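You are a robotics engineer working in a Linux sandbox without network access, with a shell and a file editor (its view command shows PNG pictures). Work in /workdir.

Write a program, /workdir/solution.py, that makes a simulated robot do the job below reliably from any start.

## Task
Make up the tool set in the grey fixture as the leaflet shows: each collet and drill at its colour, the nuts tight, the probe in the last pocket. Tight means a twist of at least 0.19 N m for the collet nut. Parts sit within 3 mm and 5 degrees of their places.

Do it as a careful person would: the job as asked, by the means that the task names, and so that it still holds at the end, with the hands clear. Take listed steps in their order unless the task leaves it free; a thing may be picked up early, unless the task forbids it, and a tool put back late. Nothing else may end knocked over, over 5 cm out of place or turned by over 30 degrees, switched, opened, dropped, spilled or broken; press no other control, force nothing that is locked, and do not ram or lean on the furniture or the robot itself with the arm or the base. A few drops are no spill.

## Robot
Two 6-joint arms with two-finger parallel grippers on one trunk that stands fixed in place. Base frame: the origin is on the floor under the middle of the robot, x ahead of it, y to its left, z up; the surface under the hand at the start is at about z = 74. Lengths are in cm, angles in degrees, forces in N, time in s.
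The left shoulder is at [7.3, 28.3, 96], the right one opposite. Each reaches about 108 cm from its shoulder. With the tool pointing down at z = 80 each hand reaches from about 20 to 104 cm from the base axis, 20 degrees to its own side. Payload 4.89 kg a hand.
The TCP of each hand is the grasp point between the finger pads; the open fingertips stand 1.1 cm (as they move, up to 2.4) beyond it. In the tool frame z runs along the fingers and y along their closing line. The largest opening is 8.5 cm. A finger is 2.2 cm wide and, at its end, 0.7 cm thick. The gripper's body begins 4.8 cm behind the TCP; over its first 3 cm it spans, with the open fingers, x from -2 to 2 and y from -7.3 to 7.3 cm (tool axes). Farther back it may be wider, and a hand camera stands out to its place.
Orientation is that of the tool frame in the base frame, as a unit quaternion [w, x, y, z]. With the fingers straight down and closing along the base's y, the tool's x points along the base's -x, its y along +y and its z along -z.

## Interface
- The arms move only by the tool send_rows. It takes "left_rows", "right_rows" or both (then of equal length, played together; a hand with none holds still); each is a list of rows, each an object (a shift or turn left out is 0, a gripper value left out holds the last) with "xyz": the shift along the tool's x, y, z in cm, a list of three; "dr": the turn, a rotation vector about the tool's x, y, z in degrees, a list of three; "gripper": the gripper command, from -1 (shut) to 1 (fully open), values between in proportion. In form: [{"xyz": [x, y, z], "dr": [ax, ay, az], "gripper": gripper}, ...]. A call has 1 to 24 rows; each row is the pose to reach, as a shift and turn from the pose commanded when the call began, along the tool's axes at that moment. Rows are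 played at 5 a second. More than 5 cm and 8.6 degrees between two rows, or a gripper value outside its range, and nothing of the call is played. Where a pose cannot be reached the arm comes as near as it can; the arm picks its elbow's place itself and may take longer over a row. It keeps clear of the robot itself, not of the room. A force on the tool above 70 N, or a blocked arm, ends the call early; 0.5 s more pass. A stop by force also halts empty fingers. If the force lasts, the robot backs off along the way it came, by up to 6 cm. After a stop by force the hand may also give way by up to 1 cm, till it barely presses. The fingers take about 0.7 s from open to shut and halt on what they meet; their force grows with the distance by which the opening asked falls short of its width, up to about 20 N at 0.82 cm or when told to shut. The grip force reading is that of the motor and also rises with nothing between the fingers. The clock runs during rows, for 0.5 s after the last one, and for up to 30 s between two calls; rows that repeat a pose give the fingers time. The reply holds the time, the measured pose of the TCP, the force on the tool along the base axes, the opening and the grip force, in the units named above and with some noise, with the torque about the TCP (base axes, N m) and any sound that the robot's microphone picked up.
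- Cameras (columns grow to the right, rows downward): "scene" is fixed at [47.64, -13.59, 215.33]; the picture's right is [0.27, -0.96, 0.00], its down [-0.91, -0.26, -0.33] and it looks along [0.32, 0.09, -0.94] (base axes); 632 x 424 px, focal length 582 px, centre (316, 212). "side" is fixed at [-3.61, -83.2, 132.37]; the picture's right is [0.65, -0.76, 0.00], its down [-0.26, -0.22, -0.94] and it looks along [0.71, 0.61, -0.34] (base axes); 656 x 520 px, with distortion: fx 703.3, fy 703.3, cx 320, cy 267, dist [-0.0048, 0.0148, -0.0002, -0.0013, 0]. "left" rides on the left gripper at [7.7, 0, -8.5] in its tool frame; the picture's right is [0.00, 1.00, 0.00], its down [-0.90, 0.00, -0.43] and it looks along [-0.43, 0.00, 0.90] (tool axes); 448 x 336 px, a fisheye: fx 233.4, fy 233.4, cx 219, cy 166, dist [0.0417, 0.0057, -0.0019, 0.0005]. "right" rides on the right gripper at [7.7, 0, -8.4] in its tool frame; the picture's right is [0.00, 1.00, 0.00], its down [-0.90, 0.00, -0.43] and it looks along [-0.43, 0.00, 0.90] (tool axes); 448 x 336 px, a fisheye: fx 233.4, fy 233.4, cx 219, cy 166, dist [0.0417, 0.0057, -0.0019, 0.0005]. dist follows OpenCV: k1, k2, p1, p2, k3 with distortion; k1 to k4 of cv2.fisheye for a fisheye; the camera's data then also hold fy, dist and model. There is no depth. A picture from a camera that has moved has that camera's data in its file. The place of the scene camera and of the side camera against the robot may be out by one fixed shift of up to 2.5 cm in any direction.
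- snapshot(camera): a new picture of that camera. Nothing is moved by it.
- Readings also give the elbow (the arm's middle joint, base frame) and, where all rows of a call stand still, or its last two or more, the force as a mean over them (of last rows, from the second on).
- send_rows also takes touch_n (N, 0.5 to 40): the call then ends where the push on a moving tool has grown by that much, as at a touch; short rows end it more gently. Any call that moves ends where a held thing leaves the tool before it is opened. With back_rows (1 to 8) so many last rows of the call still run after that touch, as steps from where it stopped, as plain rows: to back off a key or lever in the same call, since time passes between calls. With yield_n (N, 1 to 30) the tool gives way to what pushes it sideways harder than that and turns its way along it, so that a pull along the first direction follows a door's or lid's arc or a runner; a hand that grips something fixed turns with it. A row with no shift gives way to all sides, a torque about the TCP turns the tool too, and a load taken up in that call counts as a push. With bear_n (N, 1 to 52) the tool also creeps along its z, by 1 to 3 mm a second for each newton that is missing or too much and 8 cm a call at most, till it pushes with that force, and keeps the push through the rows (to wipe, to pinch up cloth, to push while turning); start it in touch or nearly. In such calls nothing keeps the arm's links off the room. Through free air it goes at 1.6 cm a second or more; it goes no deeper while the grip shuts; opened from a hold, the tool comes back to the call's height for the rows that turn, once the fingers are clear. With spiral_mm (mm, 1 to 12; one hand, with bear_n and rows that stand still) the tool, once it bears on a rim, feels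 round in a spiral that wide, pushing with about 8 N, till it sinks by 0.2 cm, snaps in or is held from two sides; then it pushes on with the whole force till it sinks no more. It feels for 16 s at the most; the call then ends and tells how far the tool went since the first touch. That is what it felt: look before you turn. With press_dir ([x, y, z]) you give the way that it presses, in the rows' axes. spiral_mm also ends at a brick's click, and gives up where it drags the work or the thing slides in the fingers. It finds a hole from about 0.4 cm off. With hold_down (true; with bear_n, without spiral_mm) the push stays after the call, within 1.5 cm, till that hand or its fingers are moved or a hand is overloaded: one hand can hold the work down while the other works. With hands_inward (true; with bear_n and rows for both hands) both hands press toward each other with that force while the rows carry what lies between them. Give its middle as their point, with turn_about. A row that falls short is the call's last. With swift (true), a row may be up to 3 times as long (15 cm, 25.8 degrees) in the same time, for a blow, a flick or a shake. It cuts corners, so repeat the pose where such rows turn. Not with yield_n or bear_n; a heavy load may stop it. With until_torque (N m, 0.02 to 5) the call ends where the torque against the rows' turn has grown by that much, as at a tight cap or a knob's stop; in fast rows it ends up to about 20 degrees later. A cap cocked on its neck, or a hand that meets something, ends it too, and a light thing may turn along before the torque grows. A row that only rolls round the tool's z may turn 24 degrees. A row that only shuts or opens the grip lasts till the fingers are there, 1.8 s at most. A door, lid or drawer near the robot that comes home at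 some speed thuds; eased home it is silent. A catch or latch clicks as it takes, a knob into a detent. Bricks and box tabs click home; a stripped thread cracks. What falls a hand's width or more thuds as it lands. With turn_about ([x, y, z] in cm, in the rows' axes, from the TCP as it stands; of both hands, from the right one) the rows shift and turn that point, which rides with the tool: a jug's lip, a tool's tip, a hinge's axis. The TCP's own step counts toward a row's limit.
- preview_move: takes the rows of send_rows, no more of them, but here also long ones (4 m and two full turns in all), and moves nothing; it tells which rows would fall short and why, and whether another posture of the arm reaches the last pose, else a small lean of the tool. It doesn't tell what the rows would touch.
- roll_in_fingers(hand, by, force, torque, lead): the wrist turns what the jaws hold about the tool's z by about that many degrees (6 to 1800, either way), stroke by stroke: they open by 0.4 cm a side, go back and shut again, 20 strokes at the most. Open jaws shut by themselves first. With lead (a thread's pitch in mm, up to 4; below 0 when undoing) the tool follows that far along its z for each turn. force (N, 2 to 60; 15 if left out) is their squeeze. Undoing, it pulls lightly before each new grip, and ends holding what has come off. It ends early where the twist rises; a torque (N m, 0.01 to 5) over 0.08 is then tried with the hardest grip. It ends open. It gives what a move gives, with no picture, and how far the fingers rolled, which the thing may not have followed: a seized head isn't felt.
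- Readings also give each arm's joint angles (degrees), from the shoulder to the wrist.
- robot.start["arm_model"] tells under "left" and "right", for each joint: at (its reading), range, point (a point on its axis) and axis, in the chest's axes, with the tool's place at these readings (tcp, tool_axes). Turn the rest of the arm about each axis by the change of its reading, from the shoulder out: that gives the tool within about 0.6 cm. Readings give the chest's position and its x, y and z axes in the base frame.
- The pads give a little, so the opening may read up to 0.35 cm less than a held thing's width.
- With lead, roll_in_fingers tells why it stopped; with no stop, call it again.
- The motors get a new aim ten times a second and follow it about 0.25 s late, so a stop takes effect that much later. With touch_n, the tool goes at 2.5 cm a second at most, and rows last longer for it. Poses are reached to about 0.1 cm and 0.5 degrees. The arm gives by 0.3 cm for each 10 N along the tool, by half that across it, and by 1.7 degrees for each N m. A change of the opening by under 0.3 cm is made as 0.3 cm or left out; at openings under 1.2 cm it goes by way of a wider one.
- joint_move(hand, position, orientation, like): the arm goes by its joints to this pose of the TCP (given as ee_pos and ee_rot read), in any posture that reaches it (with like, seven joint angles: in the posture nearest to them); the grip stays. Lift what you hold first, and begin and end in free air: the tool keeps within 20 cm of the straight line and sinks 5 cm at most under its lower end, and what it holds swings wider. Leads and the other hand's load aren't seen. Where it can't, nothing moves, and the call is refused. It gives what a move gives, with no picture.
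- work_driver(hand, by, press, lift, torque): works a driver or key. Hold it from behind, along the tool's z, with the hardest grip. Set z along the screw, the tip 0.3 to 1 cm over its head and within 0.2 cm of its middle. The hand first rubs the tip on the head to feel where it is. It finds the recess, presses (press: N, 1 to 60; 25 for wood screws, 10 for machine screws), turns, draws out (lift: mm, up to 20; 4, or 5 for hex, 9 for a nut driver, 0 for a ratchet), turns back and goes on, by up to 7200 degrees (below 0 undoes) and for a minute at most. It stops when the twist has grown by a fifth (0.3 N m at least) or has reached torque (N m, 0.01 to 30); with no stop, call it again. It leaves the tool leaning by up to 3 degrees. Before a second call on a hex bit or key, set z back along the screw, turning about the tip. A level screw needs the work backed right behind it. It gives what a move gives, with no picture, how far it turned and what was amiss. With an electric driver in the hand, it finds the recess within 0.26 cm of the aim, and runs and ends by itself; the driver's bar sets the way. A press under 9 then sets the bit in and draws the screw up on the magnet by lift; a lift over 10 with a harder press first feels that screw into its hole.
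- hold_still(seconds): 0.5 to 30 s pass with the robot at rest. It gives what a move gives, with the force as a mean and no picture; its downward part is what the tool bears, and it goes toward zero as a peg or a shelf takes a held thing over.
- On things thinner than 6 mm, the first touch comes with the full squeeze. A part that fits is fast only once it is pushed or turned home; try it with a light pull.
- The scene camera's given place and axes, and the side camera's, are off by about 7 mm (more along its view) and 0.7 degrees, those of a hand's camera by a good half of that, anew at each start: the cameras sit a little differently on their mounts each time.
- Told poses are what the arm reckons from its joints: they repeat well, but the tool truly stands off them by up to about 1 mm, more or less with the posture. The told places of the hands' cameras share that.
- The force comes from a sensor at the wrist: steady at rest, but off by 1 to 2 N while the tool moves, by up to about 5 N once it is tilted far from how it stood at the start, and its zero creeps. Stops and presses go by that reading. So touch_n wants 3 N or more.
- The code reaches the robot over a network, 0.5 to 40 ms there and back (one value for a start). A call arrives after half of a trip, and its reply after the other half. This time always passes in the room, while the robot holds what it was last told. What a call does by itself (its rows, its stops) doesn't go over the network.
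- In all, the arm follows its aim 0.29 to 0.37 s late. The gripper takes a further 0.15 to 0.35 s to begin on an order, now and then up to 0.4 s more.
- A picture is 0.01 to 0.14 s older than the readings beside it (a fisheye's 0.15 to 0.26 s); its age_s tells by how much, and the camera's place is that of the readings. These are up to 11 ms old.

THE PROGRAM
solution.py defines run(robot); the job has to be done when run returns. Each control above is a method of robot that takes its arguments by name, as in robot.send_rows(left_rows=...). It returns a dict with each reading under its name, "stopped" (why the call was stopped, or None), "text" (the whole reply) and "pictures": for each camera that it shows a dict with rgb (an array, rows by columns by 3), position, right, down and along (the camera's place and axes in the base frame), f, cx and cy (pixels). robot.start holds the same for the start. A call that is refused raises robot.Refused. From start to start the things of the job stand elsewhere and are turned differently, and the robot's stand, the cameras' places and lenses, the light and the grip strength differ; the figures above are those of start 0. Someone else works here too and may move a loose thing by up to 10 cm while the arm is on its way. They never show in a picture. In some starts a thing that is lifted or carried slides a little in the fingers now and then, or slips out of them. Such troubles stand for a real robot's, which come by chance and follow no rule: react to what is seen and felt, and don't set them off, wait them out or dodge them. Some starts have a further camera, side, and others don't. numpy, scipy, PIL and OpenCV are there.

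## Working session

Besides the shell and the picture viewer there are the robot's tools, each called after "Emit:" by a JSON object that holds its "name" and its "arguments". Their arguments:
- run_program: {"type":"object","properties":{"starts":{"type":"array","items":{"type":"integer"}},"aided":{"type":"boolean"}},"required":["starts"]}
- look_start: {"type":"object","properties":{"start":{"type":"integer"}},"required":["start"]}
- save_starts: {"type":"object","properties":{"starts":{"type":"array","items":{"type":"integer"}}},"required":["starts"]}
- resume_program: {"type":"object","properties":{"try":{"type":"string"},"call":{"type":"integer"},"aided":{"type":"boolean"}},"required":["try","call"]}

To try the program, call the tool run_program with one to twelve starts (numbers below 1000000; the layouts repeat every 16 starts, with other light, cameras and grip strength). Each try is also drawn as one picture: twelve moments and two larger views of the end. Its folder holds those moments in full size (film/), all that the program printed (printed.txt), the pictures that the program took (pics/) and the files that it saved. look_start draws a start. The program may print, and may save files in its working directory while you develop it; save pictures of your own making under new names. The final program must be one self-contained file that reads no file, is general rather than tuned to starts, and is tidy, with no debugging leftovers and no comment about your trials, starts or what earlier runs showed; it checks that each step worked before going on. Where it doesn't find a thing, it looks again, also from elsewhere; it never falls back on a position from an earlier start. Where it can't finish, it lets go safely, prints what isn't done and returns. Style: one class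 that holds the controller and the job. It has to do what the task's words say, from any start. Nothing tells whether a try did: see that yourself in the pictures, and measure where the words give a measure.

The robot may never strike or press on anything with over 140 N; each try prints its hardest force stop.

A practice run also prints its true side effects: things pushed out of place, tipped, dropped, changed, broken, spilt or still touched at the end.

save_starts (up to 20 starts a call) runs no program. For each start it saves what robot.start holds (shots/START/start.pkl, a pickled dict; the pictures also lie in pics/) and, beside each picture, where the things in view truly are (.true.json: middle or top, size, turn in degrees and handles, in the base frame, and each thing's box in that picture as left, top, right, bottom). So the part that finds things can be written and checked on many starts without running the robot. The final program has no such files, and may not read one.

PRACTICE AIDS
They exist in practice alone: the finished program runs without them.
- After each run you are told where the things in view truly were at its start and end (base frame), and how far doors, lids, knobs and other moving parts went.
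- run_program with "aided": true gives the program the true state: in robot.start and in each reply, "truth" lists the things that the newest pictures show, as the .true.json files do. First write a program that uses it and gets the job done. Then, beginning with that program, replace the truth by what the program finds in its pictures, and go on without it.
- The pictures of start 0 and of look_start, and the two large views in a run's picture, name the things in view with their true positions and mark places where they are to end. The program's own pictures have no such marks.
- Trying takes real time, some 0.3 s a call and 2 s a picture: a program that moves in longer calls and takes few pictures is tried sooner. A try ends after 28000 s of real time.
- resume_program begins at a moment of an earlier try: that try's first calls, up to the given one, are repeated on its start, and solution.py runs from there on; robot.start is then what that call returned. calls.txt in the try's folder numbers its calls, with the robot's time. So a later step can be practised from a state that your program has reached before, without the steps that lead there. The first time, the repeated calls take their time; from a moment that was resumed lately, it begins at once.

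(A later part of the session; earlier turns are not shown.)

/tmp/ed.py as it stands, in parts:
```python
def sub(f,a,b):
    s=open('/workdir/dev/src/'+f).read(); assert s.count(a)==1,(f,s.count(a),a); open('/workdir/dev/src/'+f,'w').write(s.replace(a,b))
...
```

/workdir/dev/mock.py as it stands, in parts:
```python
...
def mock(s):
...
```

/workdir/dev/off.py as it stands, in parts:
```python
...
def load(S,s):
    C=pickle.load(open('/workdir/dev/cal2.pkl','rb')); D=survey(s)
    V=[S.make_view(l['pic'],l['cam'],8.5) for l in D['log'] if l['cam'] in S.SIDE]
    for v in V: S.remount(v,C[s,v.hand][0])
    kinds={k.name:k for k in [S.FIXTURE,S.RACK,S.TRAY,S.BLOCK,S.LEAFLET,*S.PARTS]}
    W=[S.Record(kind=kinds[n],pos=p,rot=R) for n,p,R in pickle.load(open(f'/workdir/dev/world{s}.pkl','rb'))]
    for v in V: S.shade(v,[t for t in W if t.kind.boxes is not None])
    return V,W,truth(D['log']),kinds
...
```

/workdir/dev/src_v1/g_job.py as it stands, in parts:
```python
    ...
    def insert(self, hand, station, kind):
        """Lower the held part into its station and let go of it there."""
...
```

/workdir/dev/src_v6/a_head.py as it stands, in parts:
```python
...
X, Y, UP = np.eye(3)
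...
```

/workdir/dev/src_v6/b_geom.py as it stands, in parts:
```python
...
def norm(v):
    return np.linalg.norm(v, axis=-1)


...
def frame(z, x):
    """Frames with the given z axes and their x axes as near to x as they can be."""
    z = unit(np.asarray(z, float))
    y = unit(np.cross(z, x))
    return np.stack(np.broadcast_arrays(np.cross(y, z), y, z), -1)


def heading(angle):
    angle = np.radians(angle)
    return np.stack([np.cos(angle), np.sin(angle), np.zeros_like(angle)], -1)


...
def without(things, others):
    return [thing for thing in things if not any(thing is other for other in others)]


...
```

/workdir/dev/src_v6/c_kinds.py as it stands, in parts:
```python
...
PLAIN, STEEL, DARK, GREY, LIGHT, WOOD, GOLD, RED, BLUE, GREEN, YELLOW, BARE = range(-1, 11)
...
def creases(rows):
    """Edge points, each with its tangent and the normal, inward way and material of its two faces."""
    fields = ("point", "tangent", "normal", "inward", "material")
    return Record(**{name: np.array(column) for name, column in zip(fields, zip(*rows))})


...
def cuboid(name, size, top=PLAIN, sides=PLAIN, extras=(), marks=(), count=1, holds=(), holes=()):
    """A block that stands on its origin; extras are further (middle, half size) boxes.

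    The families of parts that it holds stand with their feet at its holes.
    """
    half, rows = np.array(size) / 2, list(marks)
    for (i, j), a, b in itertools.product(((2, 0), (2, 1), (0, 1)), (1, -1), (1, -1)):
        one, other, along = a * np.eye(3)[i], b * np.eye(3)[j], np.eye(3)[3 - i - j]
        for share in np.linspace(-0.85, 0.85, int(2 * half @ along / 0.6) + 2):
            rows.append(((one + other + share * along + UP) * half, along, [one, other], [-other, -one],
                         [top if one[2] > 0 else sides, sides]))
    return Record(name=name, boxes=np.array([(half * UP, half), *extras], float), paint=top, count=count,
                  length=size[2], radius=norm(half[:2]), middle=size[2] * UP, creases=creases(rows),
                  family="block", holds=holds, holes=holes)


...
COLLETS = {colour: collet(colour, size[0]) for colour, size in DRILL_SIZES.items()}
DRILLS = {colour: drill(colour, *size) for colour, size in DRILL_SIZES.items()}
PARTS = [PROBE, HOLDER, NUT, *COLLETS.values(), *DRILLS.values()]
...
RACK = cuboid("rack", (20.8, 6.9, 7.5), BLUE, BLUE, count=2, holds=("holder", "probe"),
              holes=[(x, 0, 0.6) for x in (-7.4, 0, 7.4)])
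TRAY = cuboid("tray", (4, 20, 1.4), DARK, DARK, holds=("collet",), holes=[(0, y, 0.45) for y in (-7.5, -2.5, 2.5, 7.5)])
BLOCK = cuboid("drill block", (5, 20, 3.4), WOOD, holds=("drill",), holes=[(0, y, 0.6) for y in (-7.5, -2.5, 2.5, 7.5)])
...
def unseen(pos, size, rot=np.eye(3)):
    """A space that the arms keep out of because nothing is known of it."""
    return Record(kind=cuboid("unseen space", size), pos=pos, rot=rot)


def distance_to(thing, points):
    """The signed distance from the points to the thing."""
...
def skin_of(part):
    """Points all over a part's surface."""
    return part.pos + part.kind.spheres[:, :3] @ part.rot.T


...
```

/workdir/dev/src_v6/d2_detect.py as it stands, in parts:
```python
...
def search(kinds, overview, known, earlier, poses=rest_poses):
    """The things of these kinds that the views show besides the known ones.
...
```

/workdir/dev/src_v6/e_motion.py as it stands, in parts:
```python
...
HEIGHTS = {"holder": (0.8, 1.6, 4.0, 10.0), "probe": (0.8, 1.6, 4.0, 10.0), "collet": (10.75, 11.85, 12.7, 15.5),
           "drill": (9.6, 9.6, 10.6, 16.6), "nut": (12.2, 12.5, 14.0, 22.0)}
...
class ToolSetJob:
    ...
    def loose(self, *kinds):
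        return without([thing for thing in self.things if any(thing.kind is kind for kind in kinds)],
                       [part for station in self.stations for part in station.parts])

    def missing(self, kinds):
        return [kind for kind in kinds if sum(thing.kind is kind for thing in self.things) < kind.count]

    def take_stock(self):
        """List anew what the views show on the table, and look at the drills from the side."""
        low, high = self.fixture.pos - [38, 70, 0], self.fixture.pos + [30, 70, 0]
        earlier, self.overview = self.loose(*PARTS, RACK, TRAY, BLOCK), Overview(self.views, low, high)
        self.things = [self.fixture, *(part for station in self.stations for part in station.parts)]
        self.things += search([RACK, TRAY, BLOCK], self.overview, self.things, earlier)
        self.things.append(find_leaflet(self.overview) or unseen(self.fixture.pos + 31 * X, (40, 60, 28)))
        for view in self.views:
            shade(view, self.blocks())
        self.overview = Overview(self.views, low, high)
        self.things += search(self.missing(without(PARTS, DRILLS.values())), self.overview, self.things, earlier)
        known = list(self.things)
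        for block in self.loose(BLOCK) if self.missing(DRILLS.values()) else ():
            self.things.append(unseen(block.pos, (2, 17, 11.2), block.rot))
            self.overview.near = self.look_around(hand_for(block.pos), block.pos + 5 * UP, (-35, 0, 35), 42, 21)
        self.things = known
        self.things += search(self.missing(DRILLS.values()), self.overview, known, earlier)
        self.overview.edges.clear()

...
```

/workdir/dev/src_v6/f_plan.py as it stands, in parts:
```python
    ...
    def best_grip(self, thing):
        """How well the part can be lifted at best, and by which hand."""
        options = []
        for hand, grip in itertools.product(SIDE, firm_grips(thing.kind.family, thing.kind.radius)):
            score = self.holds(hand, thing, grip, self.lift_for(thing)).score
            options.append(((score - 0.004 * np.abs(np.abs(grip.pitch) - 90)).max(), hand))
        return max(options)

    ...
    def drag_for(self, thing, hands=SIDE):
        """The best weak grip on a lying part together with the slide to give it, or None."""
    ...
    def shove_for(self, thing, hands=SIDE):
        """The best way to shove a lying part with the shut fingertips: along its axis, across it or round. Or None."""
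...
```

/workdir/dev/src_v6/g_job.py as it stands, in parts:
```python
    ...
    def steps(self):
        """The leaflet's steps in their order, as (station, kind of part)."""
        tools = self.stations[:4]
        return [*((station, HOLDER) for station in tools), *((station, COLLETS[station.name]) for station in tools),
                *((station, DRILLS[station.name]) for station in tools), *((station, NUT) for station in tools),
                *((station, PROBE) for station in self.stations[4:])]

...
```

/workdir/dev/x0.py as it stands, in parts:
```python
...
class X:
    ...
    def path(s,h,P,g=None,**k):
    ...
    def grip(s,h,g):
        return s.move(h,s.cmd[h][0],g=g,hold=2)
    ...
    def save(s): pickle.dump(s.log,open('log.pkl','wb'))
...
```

View /workdir/runs/025_start74/film.png

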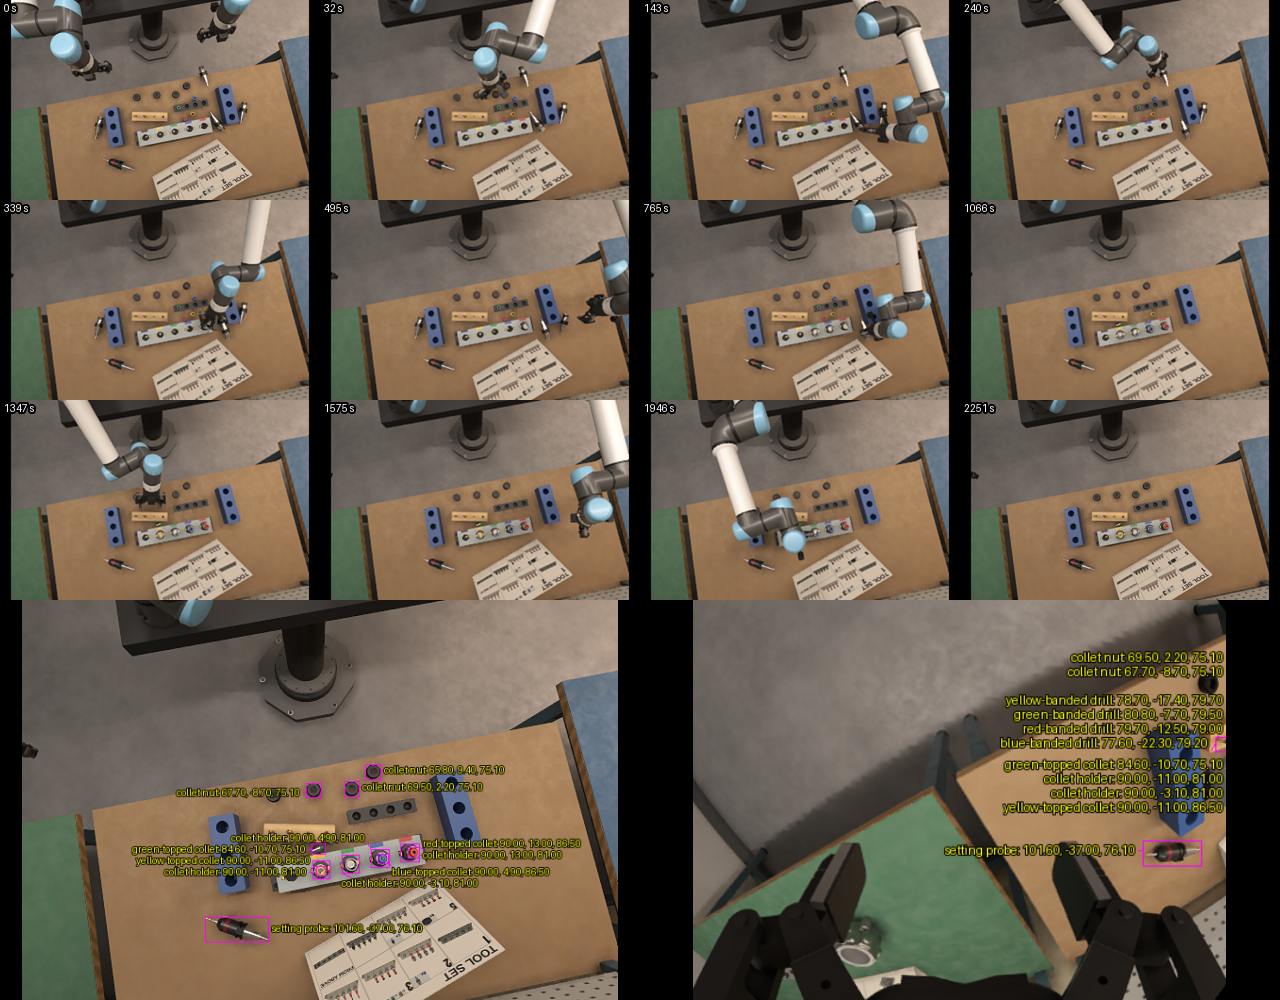

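```bash
cd /workdir/runs/025_start74; ls; ls pics | wc -l; ls film; grep -n -i "held thing\|thud" calls.txt | head; cat /workdir/dev/mockdrop.py; cat /workdir/dev/mockstuck.py; cat /workdir/dev/par.sh
```

```text
calls.txt
film
film.png
pics
printed.txt
solution.py
582
00_0s.png
01_32s.png
02_143s.png
03_240s.png
04_339s.png
05_495s.png
06_765s.png
07_1066s.png
08_1347s.png
09_1575s.png
10_1946s.png
11_2251s.png
import sys; sys.path.insert(0,'/workdir/dev')
from mock import *
import mock as M
# planning test: a small part dropped at random free table spots / poses
rng=np.random.default_rng(int(sys.argv[2]))
for s in eval(sys.argv[1]):
  for trial in range(4):
    for fam in ('drill','nutside','nutflip','colletflip'):
        J,R,st=M.mock(s)
        order={'drill':2,'nutside':3,'nutflip':3,'colletflip':1}[fam]; k=rng.integers(4)
        steps=J.steps(); station,kind=steps[4*order+k]
        for a,b in steps[:4*order+k]:
            p=J.loose(b)[0]; p.pos=a.pos+HEIGHTS[b.family][0]*UP; p.rot=np.eye(3); a.parts.append(p)
        t=J.loose(kind)[0]; J.things=without(J.things,J.loose(kind)[1:]); J.tighten=J.seat=lambda p:None
        while True:
            m=J.fixture.pos+[rng.uniform(-25,-4),rng.uniform(-25,25),0]
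            if 'flip' in fam: t.rot=frame(-UP,X); t.pos=m+kind.length*UP
            else: t.rot=frame(heading(rng.uniform(0,360)),UP); t.pos=m+kind.radius*UP-t.rot@kind.middle
            if J.room((kind.spheres[:,:3]@t.rot.T+t.pos)[None],0,[t])[0]>0.05: break
        gap=min(distance_to(o,kind.spheres[:,:3]@t.rot.T+t.pos).min() for o in without(J.things,[t])); t0=time.time()
        try: J.fill(station,kind)
        except Trouble as e: st.o.append(f'FAIL {e}')
        print(s,fam,kind.name,(m-J.fixture.pos)[:2].round(),f'gap{gap:.1f} {time.time()-t0:.0f}s',' '.join(st.o),flush=True)
# parts dropped so that they rest against something: how often does the planner get them?
import sys; sys.path.insert(0,'/workdir/dev')
from mock import *
import mock as M
def case(seed):
    rng=np.random.default_rng(seed); s=seed%16; fam=['holder','collet','drill','probe','nut'][seed%5]
    J,R,st=M.mock(s); steps=J.steps(); order=['holder','collet','drill','nut','probe'].index(fam); k=rng.integers(4)*(fam!='probe')
    station,kind=steps[4*order+k]
    for a,b in steps[:4*order+k]:
        p=J.loose(b)[0]; p.pos=a.pos+HEIGHTS[b.family][0]*UP; p.rot=np.eye(3); a.parts.append(p)
    t=J.loose(kind)[0]; J.things=without(J.things,J.loose(kind)[1:]); J.tighten=J.seat=lambda p:None
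    gap=lambda:min(distance_to(o,skin_of(t)).min() for o in without(J.things,[t]))
    def put(m,a): t.rot=frame(heading(a),UP); t.pos=m+kind.radius*UP-t.rot@kind.middle
    while True:
        m=J.fixture.pos+[rng.uniform(-20,8),rng.uniform(-35,35),0]; a=rng.uniform(0,360); put(m,a)
        if gap()<0.05: continue
        d=heading(a+rng.choice([90,-90]))
        for i in range(int(rng.uniform(0,12)/.2)):
            put(m+.2*d,a)
            if gap()<0.02:
                for da in (3,-3):
                    put(m+.2*d,a+da)
                    if gap()>=0.02: a+=da; break
                else: break
            m=m+.2*d
        put(m,a)
        if gap()<0.6: break
    sh=J.shove
    def shove(h,p):
        R.expect=0; m0=middle_of(p); sh(h,p); st.o.append(f'shove{(middle_of(p)-m0)[:2].round()}')
        for _ in range(20):
            if gap()<0: 
                o=min(without(J.things,[t]),key=lambda o:distance_to(o,skin_of(t)).min()); g=np.array([distance_to(o,skin_of(t)+.05*e).min() for e in (X,Y)])-gap(); t.pos=t.pos+.1*np.r_[unit(g),0]
    J.shove=shove; t0=time.time()
    try: J.fill(station,kind)
    except Trouble as e: st.o.append(f'FAIL {e}')
    print(seed,kind.name,(m-J.fixture.pos)[:2].round(),f'{a%180:.0f} {time.time()-t0:.0f}s',' '.join(st.o[1:]),flush=True)
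if __name__=='__main__':
    for seed in eval(sys.argv[1]): case(seed)
#!/bin/bash
export OMP_NUM_THREADS=1 OPENBLAS_NUM_THREADS=1
cd /workdir; (python3 $1 "$2[0::2]" > /tmp/o1 2>&1 & python3 $1 "$2[1::2]" > /tmp/o2 2>&1; wait); cat /tmp/o1 /tmp/o2 | grep -v '^    ' | cut -c1-${3:-330}
```

```bash
cd /workdir; cat dev/mock.py; grep -n "held thing" -B1 -A1 runs/025_start74/calls.txt | cut -c1-200 | head; head -5 runs/025_start74/calls.txt; ls runs/025_start74/pics | tail -5
```

```text
import sys; sys.path.insert(0,'/workdir/dev')
from off import *
import traceback
S=build(ALL); globals().update({k:v for k,v in vars(S).items() if not k.startswith('__')})
class Fake:
    Refused=KeyError
    def __init__(s):
        s.p={h:(np.array([52,68.*SIDE[h],110]),frame(-UP,heading(180.+30*SIDE[h]))) for h in SIDE}; s.w=dict.fromkeys(SIDE,8.5); s.t=0; s.n=0; s.expect=0; s.start=s.read(); s.low=9
    def read(s):
        r={'stopped':None,'t':s.t}
        for h in SIDE:
            q=Rotation.from_matrix(s.p[h][1]).as_quat(); r.update({f'{h}_ee_pos':s.p[h][0],f'{h}_ee_rot':q[[3,0,1,2]],f'{h}_grip_width':s.w[h],f'{h}_wrist_force':[0,0,0],f'{h}_torque':[0,0,0]})
        return r
    def hold_still(s,seconds): s.t+=seconds; s.n+=1; return s.read()
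    def send_rows(s,left_rows=None,right_rows=None,**o):
        h,rows=('left',left_rows) if left_rows else ('right',right_rows); p0,R0=s.p[h]; s.n+=1
        for r in rows:
            p,R=p0+R0@r['xyz'],R0@turn(r['dr']); a,b=arm_joints(h,p,R),arm_joints(h,*s.p[h])
            assert norm(p-s.p[h][0])<5 and norm(turn_between(s.p[h][1],R))<8.6,'row too long'
            if not a[1] and (a[0]<JOINT_RANGE[0]-3).any()|(a[0]>JOINT_RANGE[1]+3).any() or np.abs(a[0]-b[0]).max()>25: print('   !! joints',a[0],b[0],[f.name for f in traceback.extract_stack()[-5:-1]])
            if o.get('touch_n')==3 and s.w[h]==s.expect and s.job.load[h] and (s.job.load[h].kind.spheres[:,:3]@(R@s.job.load[h].rot)[2]+(p+R@s.job.load[h].pos)[2]).min()<73.9: return {**s.read(),'stopped':'touch'}
            s.p[h]=p,R; s.t+=.2
            if 'gripper' in r: s.w[h]=(r['gripper']+1)*4.25 or s.expect
        s.t+=.5
        return s.read()
def mock(s):
    J0=world(S,s); R=Fake(); R.job=J=ToolSetJob(R); J.things=J0.things; J.fixture=F=J0.fixture
    J.stations=[Record(name=n,pos=F.pos+F.rot@p-7.5*UP,parts=[]) for n,p in zip([*COLOURS,'last'],POCKETS)]
    lo=F.pos-[38,70,0]; T=np.zeros((272,560)); T[int(((60 if F.pos[0]<92 else 65)-lo[0])/PITCH):,12:-12]=1
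    J.overview=Record(corner=lo*[1,1,0],shape=T.shape,table=T)
    for t in J.things:
        if t.kind.boxes is None: J.set_down(t)
    J.survey=lambda *a:None; J.snap=lambda h:1; J.refind=lambda t,v:bool(v); J.review=J.refind_blocks=lambda *a:None; J.check_load=lambda h:None
    st=Record(n=0,o=[])
    feel=J.feel
    def height(p):
        st.n+=1; feel(p); p.pos[2]+=(0.7 if st.n==1 and p.kind.length>12 else 0.5*(p.kind is NUT and st.n==1))-above_place(p); return True
    J.feel=height
    J.twist_felt=lambda h,p: 0.4 if R.w[h]<4.3 and p.kind is NUT else 0
    for name in ('pick','start_turning','fill','stroke_for','stage','drag'):
        if not hasattr(J,name): continue
        def wrap(f,name=name):
            def g(*a,**k):
                if name=='pick': R.expect=a[0].grip.width; p=a[0]; st.o.append(f"{p.hand[0]}{np.degrees(np.arccos(np.clip(-p.rot[:,2]@p.thing.rot[:,2],-1,1)))*np.sign(p.rot[:,0]@p.thing.rot[:,2]):.0f}/{p.score:.1f}"+(f"w{p.grip.width}" if p.thing.kind.length>12 and p.grip.width!=4.6 else ''))
                if name=='start_turning': R.expect=turning_grip(a[0].kind).width
                if name=='fill': st.n=0; st.o.append('|'+a[1].family[0])
                if name in('stage','drag'): st.o.append(name)
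                if name=='recover': st.o.append(f'[{sys.exc_info()[1]}]')
                r=f(*a,**k)
                if name=='stroke_for': st.o.append(f'{r.hand[0].upper()}{len(r.pos)}')
                return r
            return g
        setattr(J,name,wrap(getattr(J,name)))
    S.print=lambda t:st.o.append(f'[{t}]'); S.ATTEMPTS=2
    return J,R,st
if __name__=='__main__':
  for s in eval(sys.argv[1]):
    J,R,st=mock(s); t0=time.time()
    try: J.run()
    except Trouble as e: st.o.append(f'FAIL {e}'); pickle.dump(0,open('/tmp/x','wb'))
    print(s,f'{time.time()-t0:.0f}s sim{R.t:.0f} n{R.n}',' '.join(st.o),flush=True)
1 3.2 s send_rows
2 7.0 s send_rows
3 7.0 s snapshot
4 8.4 s send_rows
5 13.4 s send_rows
935_right.png
937_right.json
937_right.png
939_right.json
939_right.png
```

```bash
cd /workdir; ls runs/025_start74/pics | grep png | tail -60 | tr '\n' ' '; python3 - <<'E'
from PIL import Image
import glob
fs=sorted(glob.glob('/workdir/runs/025_start74/pics/*.png'))
import json
sel=[]
for f in fs[-50:]:
    j=json.load(open(f[:-3]+'json'))
    p=j['position']
    if abs(p[0]-80)<16 and abs(p[1]+10)<14: sel.append(f)
print(sel)
sel=sel[-6:]
W=Image.new('RGB',(448*3,336*2))
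for i,f in enumerate(sel): W.paste(Image.open(f),(448*(i%3),336*(i//3)))
W.save('/workdir/v/a.png')
E
```

```text
798_right.png 800_right.png 802_right.png 804_right.png 807_right.png 809_right.png 811_right.png 813_right.png 815_right.png 817_right.png 826_left.png 828_left.png 830_left.png 832_left.png 834_left.png 836_left.png 838_left.png 840_left.png 845_right.png 847_right.png 849_right.png 851_right.png 853_right.png 855_right.png 857_right.png 859_right.png 862_right.png 864_right.png 866_right.png 868_right.png 870_right.png 872_right.png 874_right.png 876_right.png 878_right.png 887_left.png 889_left.png 891_left.png 893_left.png 895_left.png 897_left.png 899_left.png 901_left.png 906_right.png 908_right.png 910_right.png 912_right.png 915_right.png 917_right.png 919_right.png 921_right.png 923_right.png 925_right.png 927_right.png 929_right.png 931_right.png 933_right.png 935_right.png 937_right.png 939_right.png ['/workdir/runs/025_start74/pics/840_left.png', '/workdir/runs/025_start74/pics/845_right.png', '/workdir/runs/025_start74/pics/857_right.png', '/workdir/runs/025_start74/pics/859_right.png', '/workdir/runs/025_start74/pics/862_right.png', '/workdir/runs/025_start74/pics/864_right.png', '/workdir/runs/025_start74/pics/870_right.png', '/workdir/runs/025_start74/pics/872_right.png', '/workdir/runs/025_start74/pics/874_right.png', '/workdir/runs/025_start74/pics/876_right.png', '/workdir/runs/025_start74/pics/878_right.png', '/workdir/runs/025_start74/pics/901_left.png', '/workdir/runs/025_start74/pics/906_right.png', '/workdir/runs/025_start74/pics/919_right.png', '/workdir/runs/025_start74/pics/921_right.png', '/workdir/runs/025_start74/pics/923_right.png', '/workdir/runs/025_start74/pics/925_right.png', '/workdir/runs/025_start74/pics/931_right.png',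 '/workdir/runs/025_start74/pics/933_right.png', '/workdir/runs/025_start74/pics/935_right.png', '/workdir/runs/025_start74/pics/937_right.png', '/workdir/runs/025_start74/pics/939_right.png']
```

View /workdir/v/a.png

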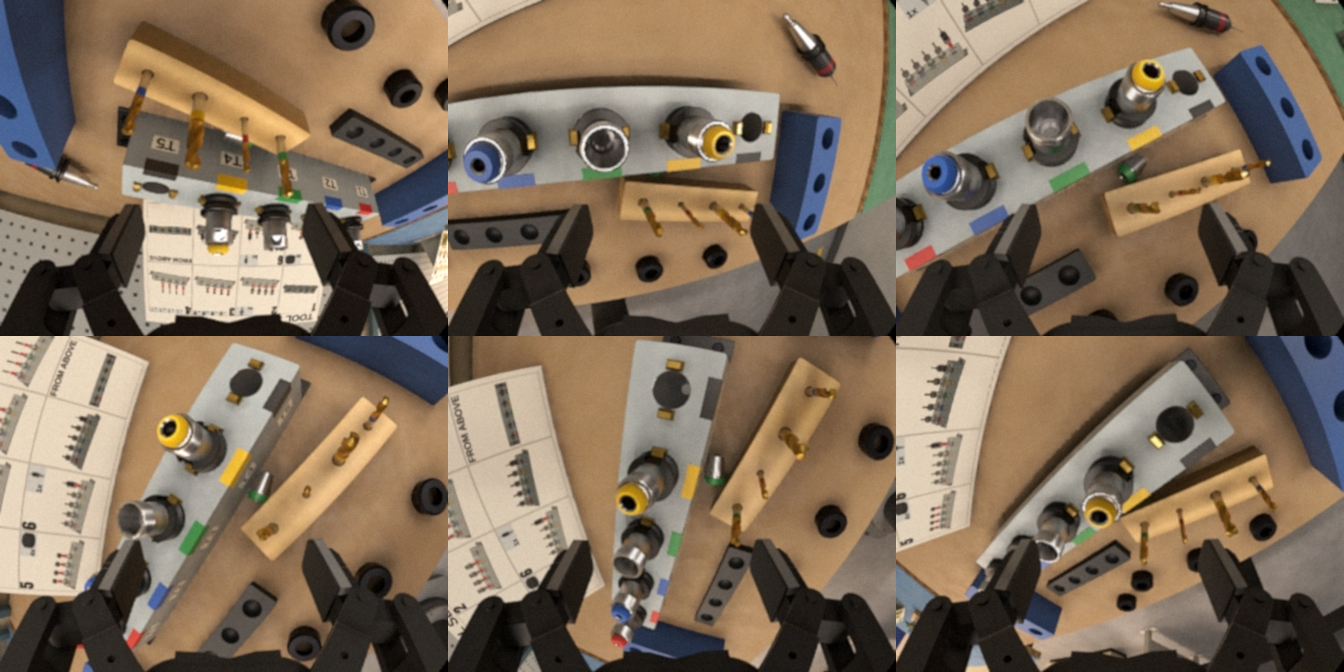

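```bash
cd /workdir; cat dev/off.py | head -40; cat > dev/t74.py <<'E'
import sys; sys.path.insert(0,'/workdir/dev')
from mock import *
import mock as M
def setup():
    J,R,st=M.mock(10); steps=J.steps()
    for a,b in steps[:8]:
        if b is COLLETS['green']: continue
        p=J.loose(b)[0]; p.pos=a.pos+HEIGHTS[b.family][0]*UP; p.rot=np.eye(3); a.parts.append(p)
    t=J.loose(COLLETS['green'])[0]; t.rot=frame(heading(97.),UP); t.pos=np.array([84.6,-10.7,75.15])-t.rot@t.kind.middle
    return J,R,st,t
def report(J,t,label):
    t0=time.time(); g=J.best_grip(t); t1=time.time(); d=J.drag_for(t); t2=time.time(); s=J.shove_for(t); t3=time.time()
    print(label,g,d and (round(d.score,2),d.grip.width,d.rot[:,2].round(2),d.slide.shift),s and (round(s.score,2),s.push.round(1),s.rot[:,2].round(2)),f'{t1-t0:.1f} {t2-t1:.1f} {t3-t2:.1f}',flush=True)
if __name__=='__main__':
    J,R,st,t=setup(); print([(o.kind.name,round(distance_to(o,skin_of(t)).min(),2)) for o in J.things if o is not t and distance_to(o,skin_of(t)).min()<9])
    every=list(J.things); report(J,t,'all')
    D=sorted(J.loose(*DRILLS.values()),key=lambda d:norm(d.pos-t.pos))
    for n in (1,2,3,4): J.things=without(every,D[:n]); report(J,t,f'-{n} drills')
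    J.things=without(every,D+J.loose(BLOCK)); report(J,t,'-block')
    J.things=every; B=J.loose(BLOCK)[0]
    for sh in ([-4,0,0],[-3,-3,0],[-1,-4,0],[-3,3,0]):
        for o in [B]+D: o.pos=o.pos+sh
        report(J,t,f'block{sh}')
        for o in [B]+D: o.pos=o.pos-sh
E
python3 dev/t74.py
```

```text
import sys,pickle,glob,numpy as np,cv2,time,types,os
sys.path.insert(0,'/workdir')
np.set_printoptions(linewidth=220,suppress=True,precision=2)
def build(parts):
    src=''.join(open(f'/workdir/dev/src/{p}').read() for p in parts)
    open('/tmp/built.py','w').write(src)
    m=types.ModuleType('S'); exec(compile(src,'/tmp/built.py','exec'),m.__dict__); return m
def survey(s):
    return pickle.load(open(glob.glob(f'/workdir/runs/01[123]_start{16+s}/log.pkl')[0],'rb'))
def truth(log):
    T={}
    for l in log:
        for t in l.get('truth') or []: T[t['name'],tuple(t['centre'])]=t
    return list(T.values())
COL={0:(255,255,255),1:(0,255,255),2:(255,255,0),3:(255,0,255),4:(0,0,255),5:(255,128,0),6:(0,255,0),7:(255,255,0),8:(255,0,0),9:(0,0,255)}
def overlay(S,v,things,s=2,free=False):
    im=np.ascontiguousarray(np.clip(v.colour*255,0,255).astype('u1'))
    if free: im[v.free==0]=im[v.free==0]//2+np.array([60,0,0],'u1')
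    im=cv2.resize(im,None,fx=s,fy=s,interpolation=cv2.INTER_CUBIC)
    for t in things:
        P,_,_,m=S.contour(t,v.pos); px=S.project(v,P); ok=S.in_sight(v,P,px)
        for p,k in zip(px[ok],m[ok]): cv2.circle(im,tuple(np.round((p+.5)*s-.5).astype(int).tolist()),1 if s>=2 else 0,COL[int(k)],-1)
    return im
def sheet(ims,nc,name='v/a.png'):
    ims=list(ims)
    while len(ims)%nc: ims.append(ims[0]*0)
    cv2.imwrite('/workdir/'+name,np.vstack([np.hstack(ims[k:k+nc]) for k in range(0,len(ims),nc)])[...,::-1])
def short(n): return n.replace('collet holder','holder').replace('setting ','').replace('collet nut','nut').replace('-topped','').replace('-banded','')
def crops(S,t,views,n=8,size=200,edges=True):
    out=[]
    for v in S.views_of(t,views,n):
        c=S.project(v,S.middle_of(t)); r=max(14,v.focal*(t.kind.length/2+1.2)/S.norm(S.middle_of(t)-v.pos)); k=size/2/r
        M=np.array([[k,0,size/2-k*c[0]],[0,k,size/2-k*c[1]]])
        im=cv2.warpAffine(np.clip(v.colour*255,0,255).astype('u1'),M,(size,size),flags=cv2.INTER_CUBIC)
        P,_,_,m=S.contour(t,v.pos); px=S.project(v,P); ok=S.in_sight(v,P,px)
        for p,q in zip(px[ok],m[ok]):
            x,y=np.round(M@[*p,1]).astype(int); 
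            if edges and 0<=x<size-1 and 0<=y<size-1: im[y:y+2,x:x+2]=COL[int(q)]
        out.append(im)
    return out+[np.zeros((size,size,3),'u1')]*(n-len(out))
[('fixture', np.float64(0.34)), ('drill block', np.float64(0.34)), ('holder', np.float32(6.83)), ('holder', np.float32(3.85)), ('red drill', np.float32(3.8)), ('green drill', np.float32(2.55)), ('yellow drill', np.float32(6.55))]
all (np.float64(-inf), 'right') None None 0.1 5.4 7.6
-1 drills (np.float64(-inf), 'right') None None 0.1 4.0 6.1
-2 drills (np.float64(-inf), 'right') None None 0.1 5.0 6.2
-3 drills (np.float64(-inf), 'right') None None 0.1 3.5 6.0
-4 drills (np.float64(-inf), 'right') None None 0.1 3.3 6.1
-block (np.float64(-inf), 'right') (np.float64(0.97), np.float64(2.44), array([ 0.24,  0.07, -0.97]), array([-3.97, -0.49,  0.  ])) (np.float64(-3.17), array([-2.1, 17.3,  0. ]), array([ 0.76, -0.31, -0.57])) 0.1 11.5 14.1
block[-4, 0, 0] (np.float64(-inf), 'right') (np.float64(0.23), np.float64(2.44), array([ 0.24,  0.07, -0.97]), array([ -4.25, -14.63,   0.  ])) (np.float64(-3.73), array([-2.1, 17.3,  0. ]), array([ 0.16, -0.39, -0.91])) 0.1 10.7 9.4
block[-3, -3, 0] (np.float64(-inf), 'right') (np.float64(-0.26), np.float64(2.44), array([ 0.24,  0.07, -0.97]), array([-2.72,  5.71,  0.  ])) (np.float64(-3.63), array([-2.1, 17.3,  0. ]), array([ 0.27, -0.65, -0.71])) 0.1 7.6 9.2
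block[-1, -4, 0] (np.float64(-inf), 'right') None (np.float64(-5.91), array([-0.2,  1.9,  0. ]), array([ 0.1 ,  0.24, -0.97])) 0.1 5.9 8.8
block[-3, 3, 0] (np.float64(-inf), 'right') (np.float64(0.23), np.float64(2.44), array([ 0.24,  0.07, -0.97]), array([ -4.25, -14.63,   0.  ])) (np.float64(-3.57), array([-2.1, 17.3,  0. ]), array([ 0.16, -0.39, -0.91])) 0.1 7.4 7.1
```

```bash
cd /workdir/dev; cp -r src src_v7_before; cat ed.py; sed -n 40,80p off.py; grep -n "RACK\|TRAY\|BLOCK" src/[a-g]*.py | grep -v f_survey0 | cut -c1-170; (time ./par.sh dev/mockstuck.py "list(range(60))" 200 > /tmp/stuck0.txt) 2>&1 | grep real; grep -c . /tmp/stuck0.txt; grep FAIL /tmp/stuck0.txt
```

```text
def sub(f,a,b):
    s=open('/workdir/dev/src/'+f).read(); assert s.count(a)==1,(f,s.count(a),a); open('/workdir/dev/src/'+f,'w').write(s.replace(a,b))
def between(f,a,b,new):
    s=open('/workdir/dev/src/'+f).read(); assert s.count(a)==1,(f,s.count(a),a); i=s.index(a); j=s.index(b,i+len(a)); open('/workdir/dev/src/'+f,'w').write(s[:i]+new+s[j:])
    return out+[np.zeros((size,size,3),'u1')]*(n-len(out))
def load(S,s):
    C=pickle.load(open('/workdir/dev/cal2.pkl','rb')); D=survey(s)
    V=[S.make_view(l['pic'],l['cam'],8.5) for l in D['log'] if l['cam'] in S.SIDE]
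    for v in V: S.remount(v,C[s,v.hand][0])
    kinds={k.name:k for k in [S.FIXTURE,S.RACK,S.TRAY,S.BLOCK,S.LEAFLET,*S.PARTS]}
    W=[S.Record(kind=kinds[n],pos=p,rot=R) for n,p,R in pickle.load(open(f'/workdir/dev/world{s}.pkl','rb'))]
    for v in V: S.shade(v,[t for t in W if t.kind.boxes is not None])
    return V,W,truth(D['log']),kinds
ALL=['a_head.py','b_geom.py','c_kinds.py','d_pics.py','d2_detect.py','d3_grips.py','e_motion.py','f_plan.py','g_job.py']
def world(S,s):
    kinds={k.name:k for k in [S.FIXTURE,S.RACK,S.TRAY,S.BLOCK,S.LEAFLET,*S.PARTS]}
    W=[S.Record(kind=kinds[n],pos=p,rot=R) for n,p,R in pickle.load(open(f'/workdir/dev/world{s}.pkl','rb')) if 'drill' not in n or 'block' in n]
    for t in truth(survey(s)['log']):
        if 'drill' in t['name']: W.append(S.Record(kind=kinds[short(t['name'])],pos=np.array([*t['centre'][:2],74.6]),rot=np.eye(3)))
    class R: start={f'{h}_ee_{k}':v for h in S.SIDE for k,v in (('pos',[52,68*S.SIDE[h],110]),('rot',[0,0,1,0]))}
    J=S.ToolSetJob(R); J.things=W; J.fixture=W[0]
    return J
def plan_view(S,things,c,half=13,px=260,extra=None):
    k=px/(2*half); r,q=np.indices((px,px)); P=np.dstack([c[0]+half-r/k,c[1]+half-q/k,np.zeros((px,px))])
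    im=np.full((px,px,3),235,'u1')
    for z in (74.5,75.2,76.2,77,79,81):
        P[...,2]=z
        for t in things:
            m=S.distance_to(t,P)<0; g=int(200-(z-74)*14)
            im[m]=(g,g,255) if t.kind is S.RACK else (g,g,g) if t.kind.boxes is not None else (255,g-40,g-60) if t.kind is S.PROBE else (g-40,180,g-40)
    if extra is not None:
        for x,y,z,rad in extra:
            if z<83: cv2.circle(im,(int((c[1]+half-y)*k),int((c[0]+half-x)*k)),max(1,int(rad*k)),(0,0,0),1)
    im[:2]=0; im[:,:2]=0
    return im
src/c_kinds.py:96:RACK = cuboid("rack", (20.8, 6.9, 7.5), BLUE, BLUE, count=2, holds=("holder", "probe"),
src/c_kinds.py:98:TRAY = cuboid("tray", (4, 20, 1.4), DARK, DARK, holds=("collet",), holes=[(0, y, 0.45) for y in (-7.5, -2.5, 2.5, 7.5)])
src/c_kinds.py:99:BLOCK = cuboid("drill block", (5, 20, 3.4), WOOD, holds=("drill",), holes=[(0, y, 0.6) for y in (-7.5, -2.5, 2.5, 7.5)])
src/e_motion.py:283:        earlier, self.overview = self.loose(*PARTS, RACK, TRAY, BLOCK), Overview(self.views, low, high)
src/e_motion.py:285:        self.things += search([RACK, TRAY, BLOCK], self.overview, self.things, earlier)
src/e_motion.py:292:        for block in self.loose(BLOCK) if self.missing(DRILLS.values()) else ():
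src/e_motion.py:329:            if not self.missing([*PARTS, RACK, TRAY, BLOCK]):
src/e_motion.py:361:        for block in self.loose(RACK, TRAY, BLOCK):
Still running in the background as job /tmp/bash_jobs.1000/699c387b64bc (pid 17832).
```

```bash
cd /workdir/dev; python3 - <<'E'
from ed import *
sub('c_kinds.py','''TRAY = cuboid("tray", (4, 20, 1.4), DARK, DARK, holds=("collet",), holes=[(0, y, 0.45) for y in (-7.5, -2.5, 2.5, 7.5)])
BLOCK = cuboid("drill block", (5, 20, 3.4), WOOD, holds=("drill",), holes=[(0, y, 0.6) for y in (-7.5, -2.5, 2.5, 7.5)])
''','''TRAY = cuboid("tray", (20, 4, 1.4), DARK, DARK, holds=("collet",), holes=[(x, 0, 0.45) for x in (-7.5, -2.5, 2.5, 7.5)])
BLOCK = cuboid("drill block", (20, 5, 3.4), WOOD, holds=("drill",), holes=[(x, 0, 0.6) for x in (-7.5, -2.5, 2.5, 7.5)])
STANDS = [RACK, TRAY, BLOCK]
''')
sub('c_kinds.py','''    return Record(name=name, boxes=np.array([(half * UP, half), *extras], float), paint=top, count=count,
                  length=size[2], radius=norm(half[:2]), middle=size[2] * UP, creases=creases(rows),
                  family="block", holds=holds, holes=holes)''','''    return Record(name=name, boxes=np.array([(half * UP, half), *extras], float), paint=top, count=count,
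                  length=size[2], radius=norm(half[:2]), middle=size[2] * UP, creases=creases(rows),
                  spheres=np.array([(*row[0], 0) for row in rows]), family="block", holds=holds, holes=holes)''')
sub('c_kinds.py','for share in np.linspace(-0.85, 0.85,','for share in np.linspace(-0.85, 0.85,')
sub('e_motion.py','self.loose(*PARTS, RACK, TRAY, BLOCK)','self.loose(*PARTS, *STANDS)')
sub('e_motion.py','search([RACK, TRAY, BLOCK],','search(STANDS,')
sub('e_motion.py','self.missing([*PARTS, RACK, TRAY, BLOCK])','self.missing(PARTS + STANDS)')
sub('e_motion.py','self.loose(RACK, TRAY, BLOCK)','self.loose(*STANDS)')
sub('e_motion.py','unseen(block.pos, (2, 17, 11.2), block.rot)','unseen(block.pos, (17, 2, 11.2), block.rot)')
E
grep -n "skin_of\|\.spheres" src/[a-g]*.py | grep -v f_survey0 | cut -c1-190
```

```text
src/c_kinds.py:128:def skin_of(part):
src/c_kinds.py:130:    return part.pos + part.kind.spheres[:, :3] @ part.rot.T
src/d2_detect.py:35:        lowest = ((kind.spheres[:, :3] - kind.middle) @ rots[0, 2]).min()
src/d2_detect.py:126:    core = 0.7 * skin_of(thing) + 0.3 * middle_of(thing)
src/d2_detect.py:134:    skin = skin_of(thing) if thing.kind.boxes is None else thing.pos[None]
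src/d3_grips.py:83:    pos[:, 2] = skin_of(thing)[:, 2].min() + np.maximum(share * thing.kind.radius, 0.2) - (points[..., 2] - fingers[:, 3]).min(1)
src/e_motion.py:106:            spheres = np.r_[spheres, np.c_[load.kind.spheres[:, :3] @ load.rot.T + load.pos, load.kind.spheres[:, 3]]]
src/e_motion.py:342:        drops = skin_of(thing)[:, 2].min() - np.array(floors)
src/f_plan.py:112:        skin = thing.kind.spheres[:, :3]
src/f_plan.py:113:        least = self.room(skin_of(thing) + np.outer([0, HOVER], UP)[:, None], 0, [thing]).min() - 0.15
src/g_job.py:188:            skins = np.concatenate([skin_of(thing) for thing in things])
```

```bash
grep -c . /tmp/stuck0.txt; grep FAIL /tmp/stuck0.txt | cut -c1-170; echo; grep -v FAIL /tmp/stuck0.txt | grep shove | cut -c1-200
```

```text
60
2 yellow drill [ -6. -28.] 180 151s shove[-8.  0.] shove[-1.  0.] shove[0. 1.] shove[ 1. -0.] shove[-0. -1.] shove[0. 1.] shove[-0. -1.] shove[0. 1.] FAIL no way to fetch
6 blue collet [ 6. 10.] 63 12s FAIL no grip on the blue collet
22 yellow drill [  5. -10.] 90 12s FAIL no grip on the yellow drill
13 probe [6. 3.] 85 210s shove[ 0. -1.] shove[ 0. -1.] shove[-1. -1.] FAIL no grip on the probe
19 nut [  5. -14.] 1 11s FAIL no grip on the nut
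27 red drill [  4. -33.] 125 112s drag r90/-1.8 drag r90/-1.3 drag r90/-1.2 drag r90/-1.3 drag r90/-1.1 drag r90/-1.1 drag r-90/-0.6 drag r90/-0.7 FAIL no way to fetch th
47 red drill [ 12. -14.] 84 8s FAIL no grip on the red drill
49 nut [6. 3.] 37 14s FAIL no grip on the nut
57 red drill [ -8. -21.] 158 138s drag r90/-2.5 drag r90/-2.0 drag r90/-1.9 drag r90/-2.0 drag r90/-2.0 drag r90/-2.0 drag r90/-2.0 drag r90/-2.0 FAIL no way to fetch the
```

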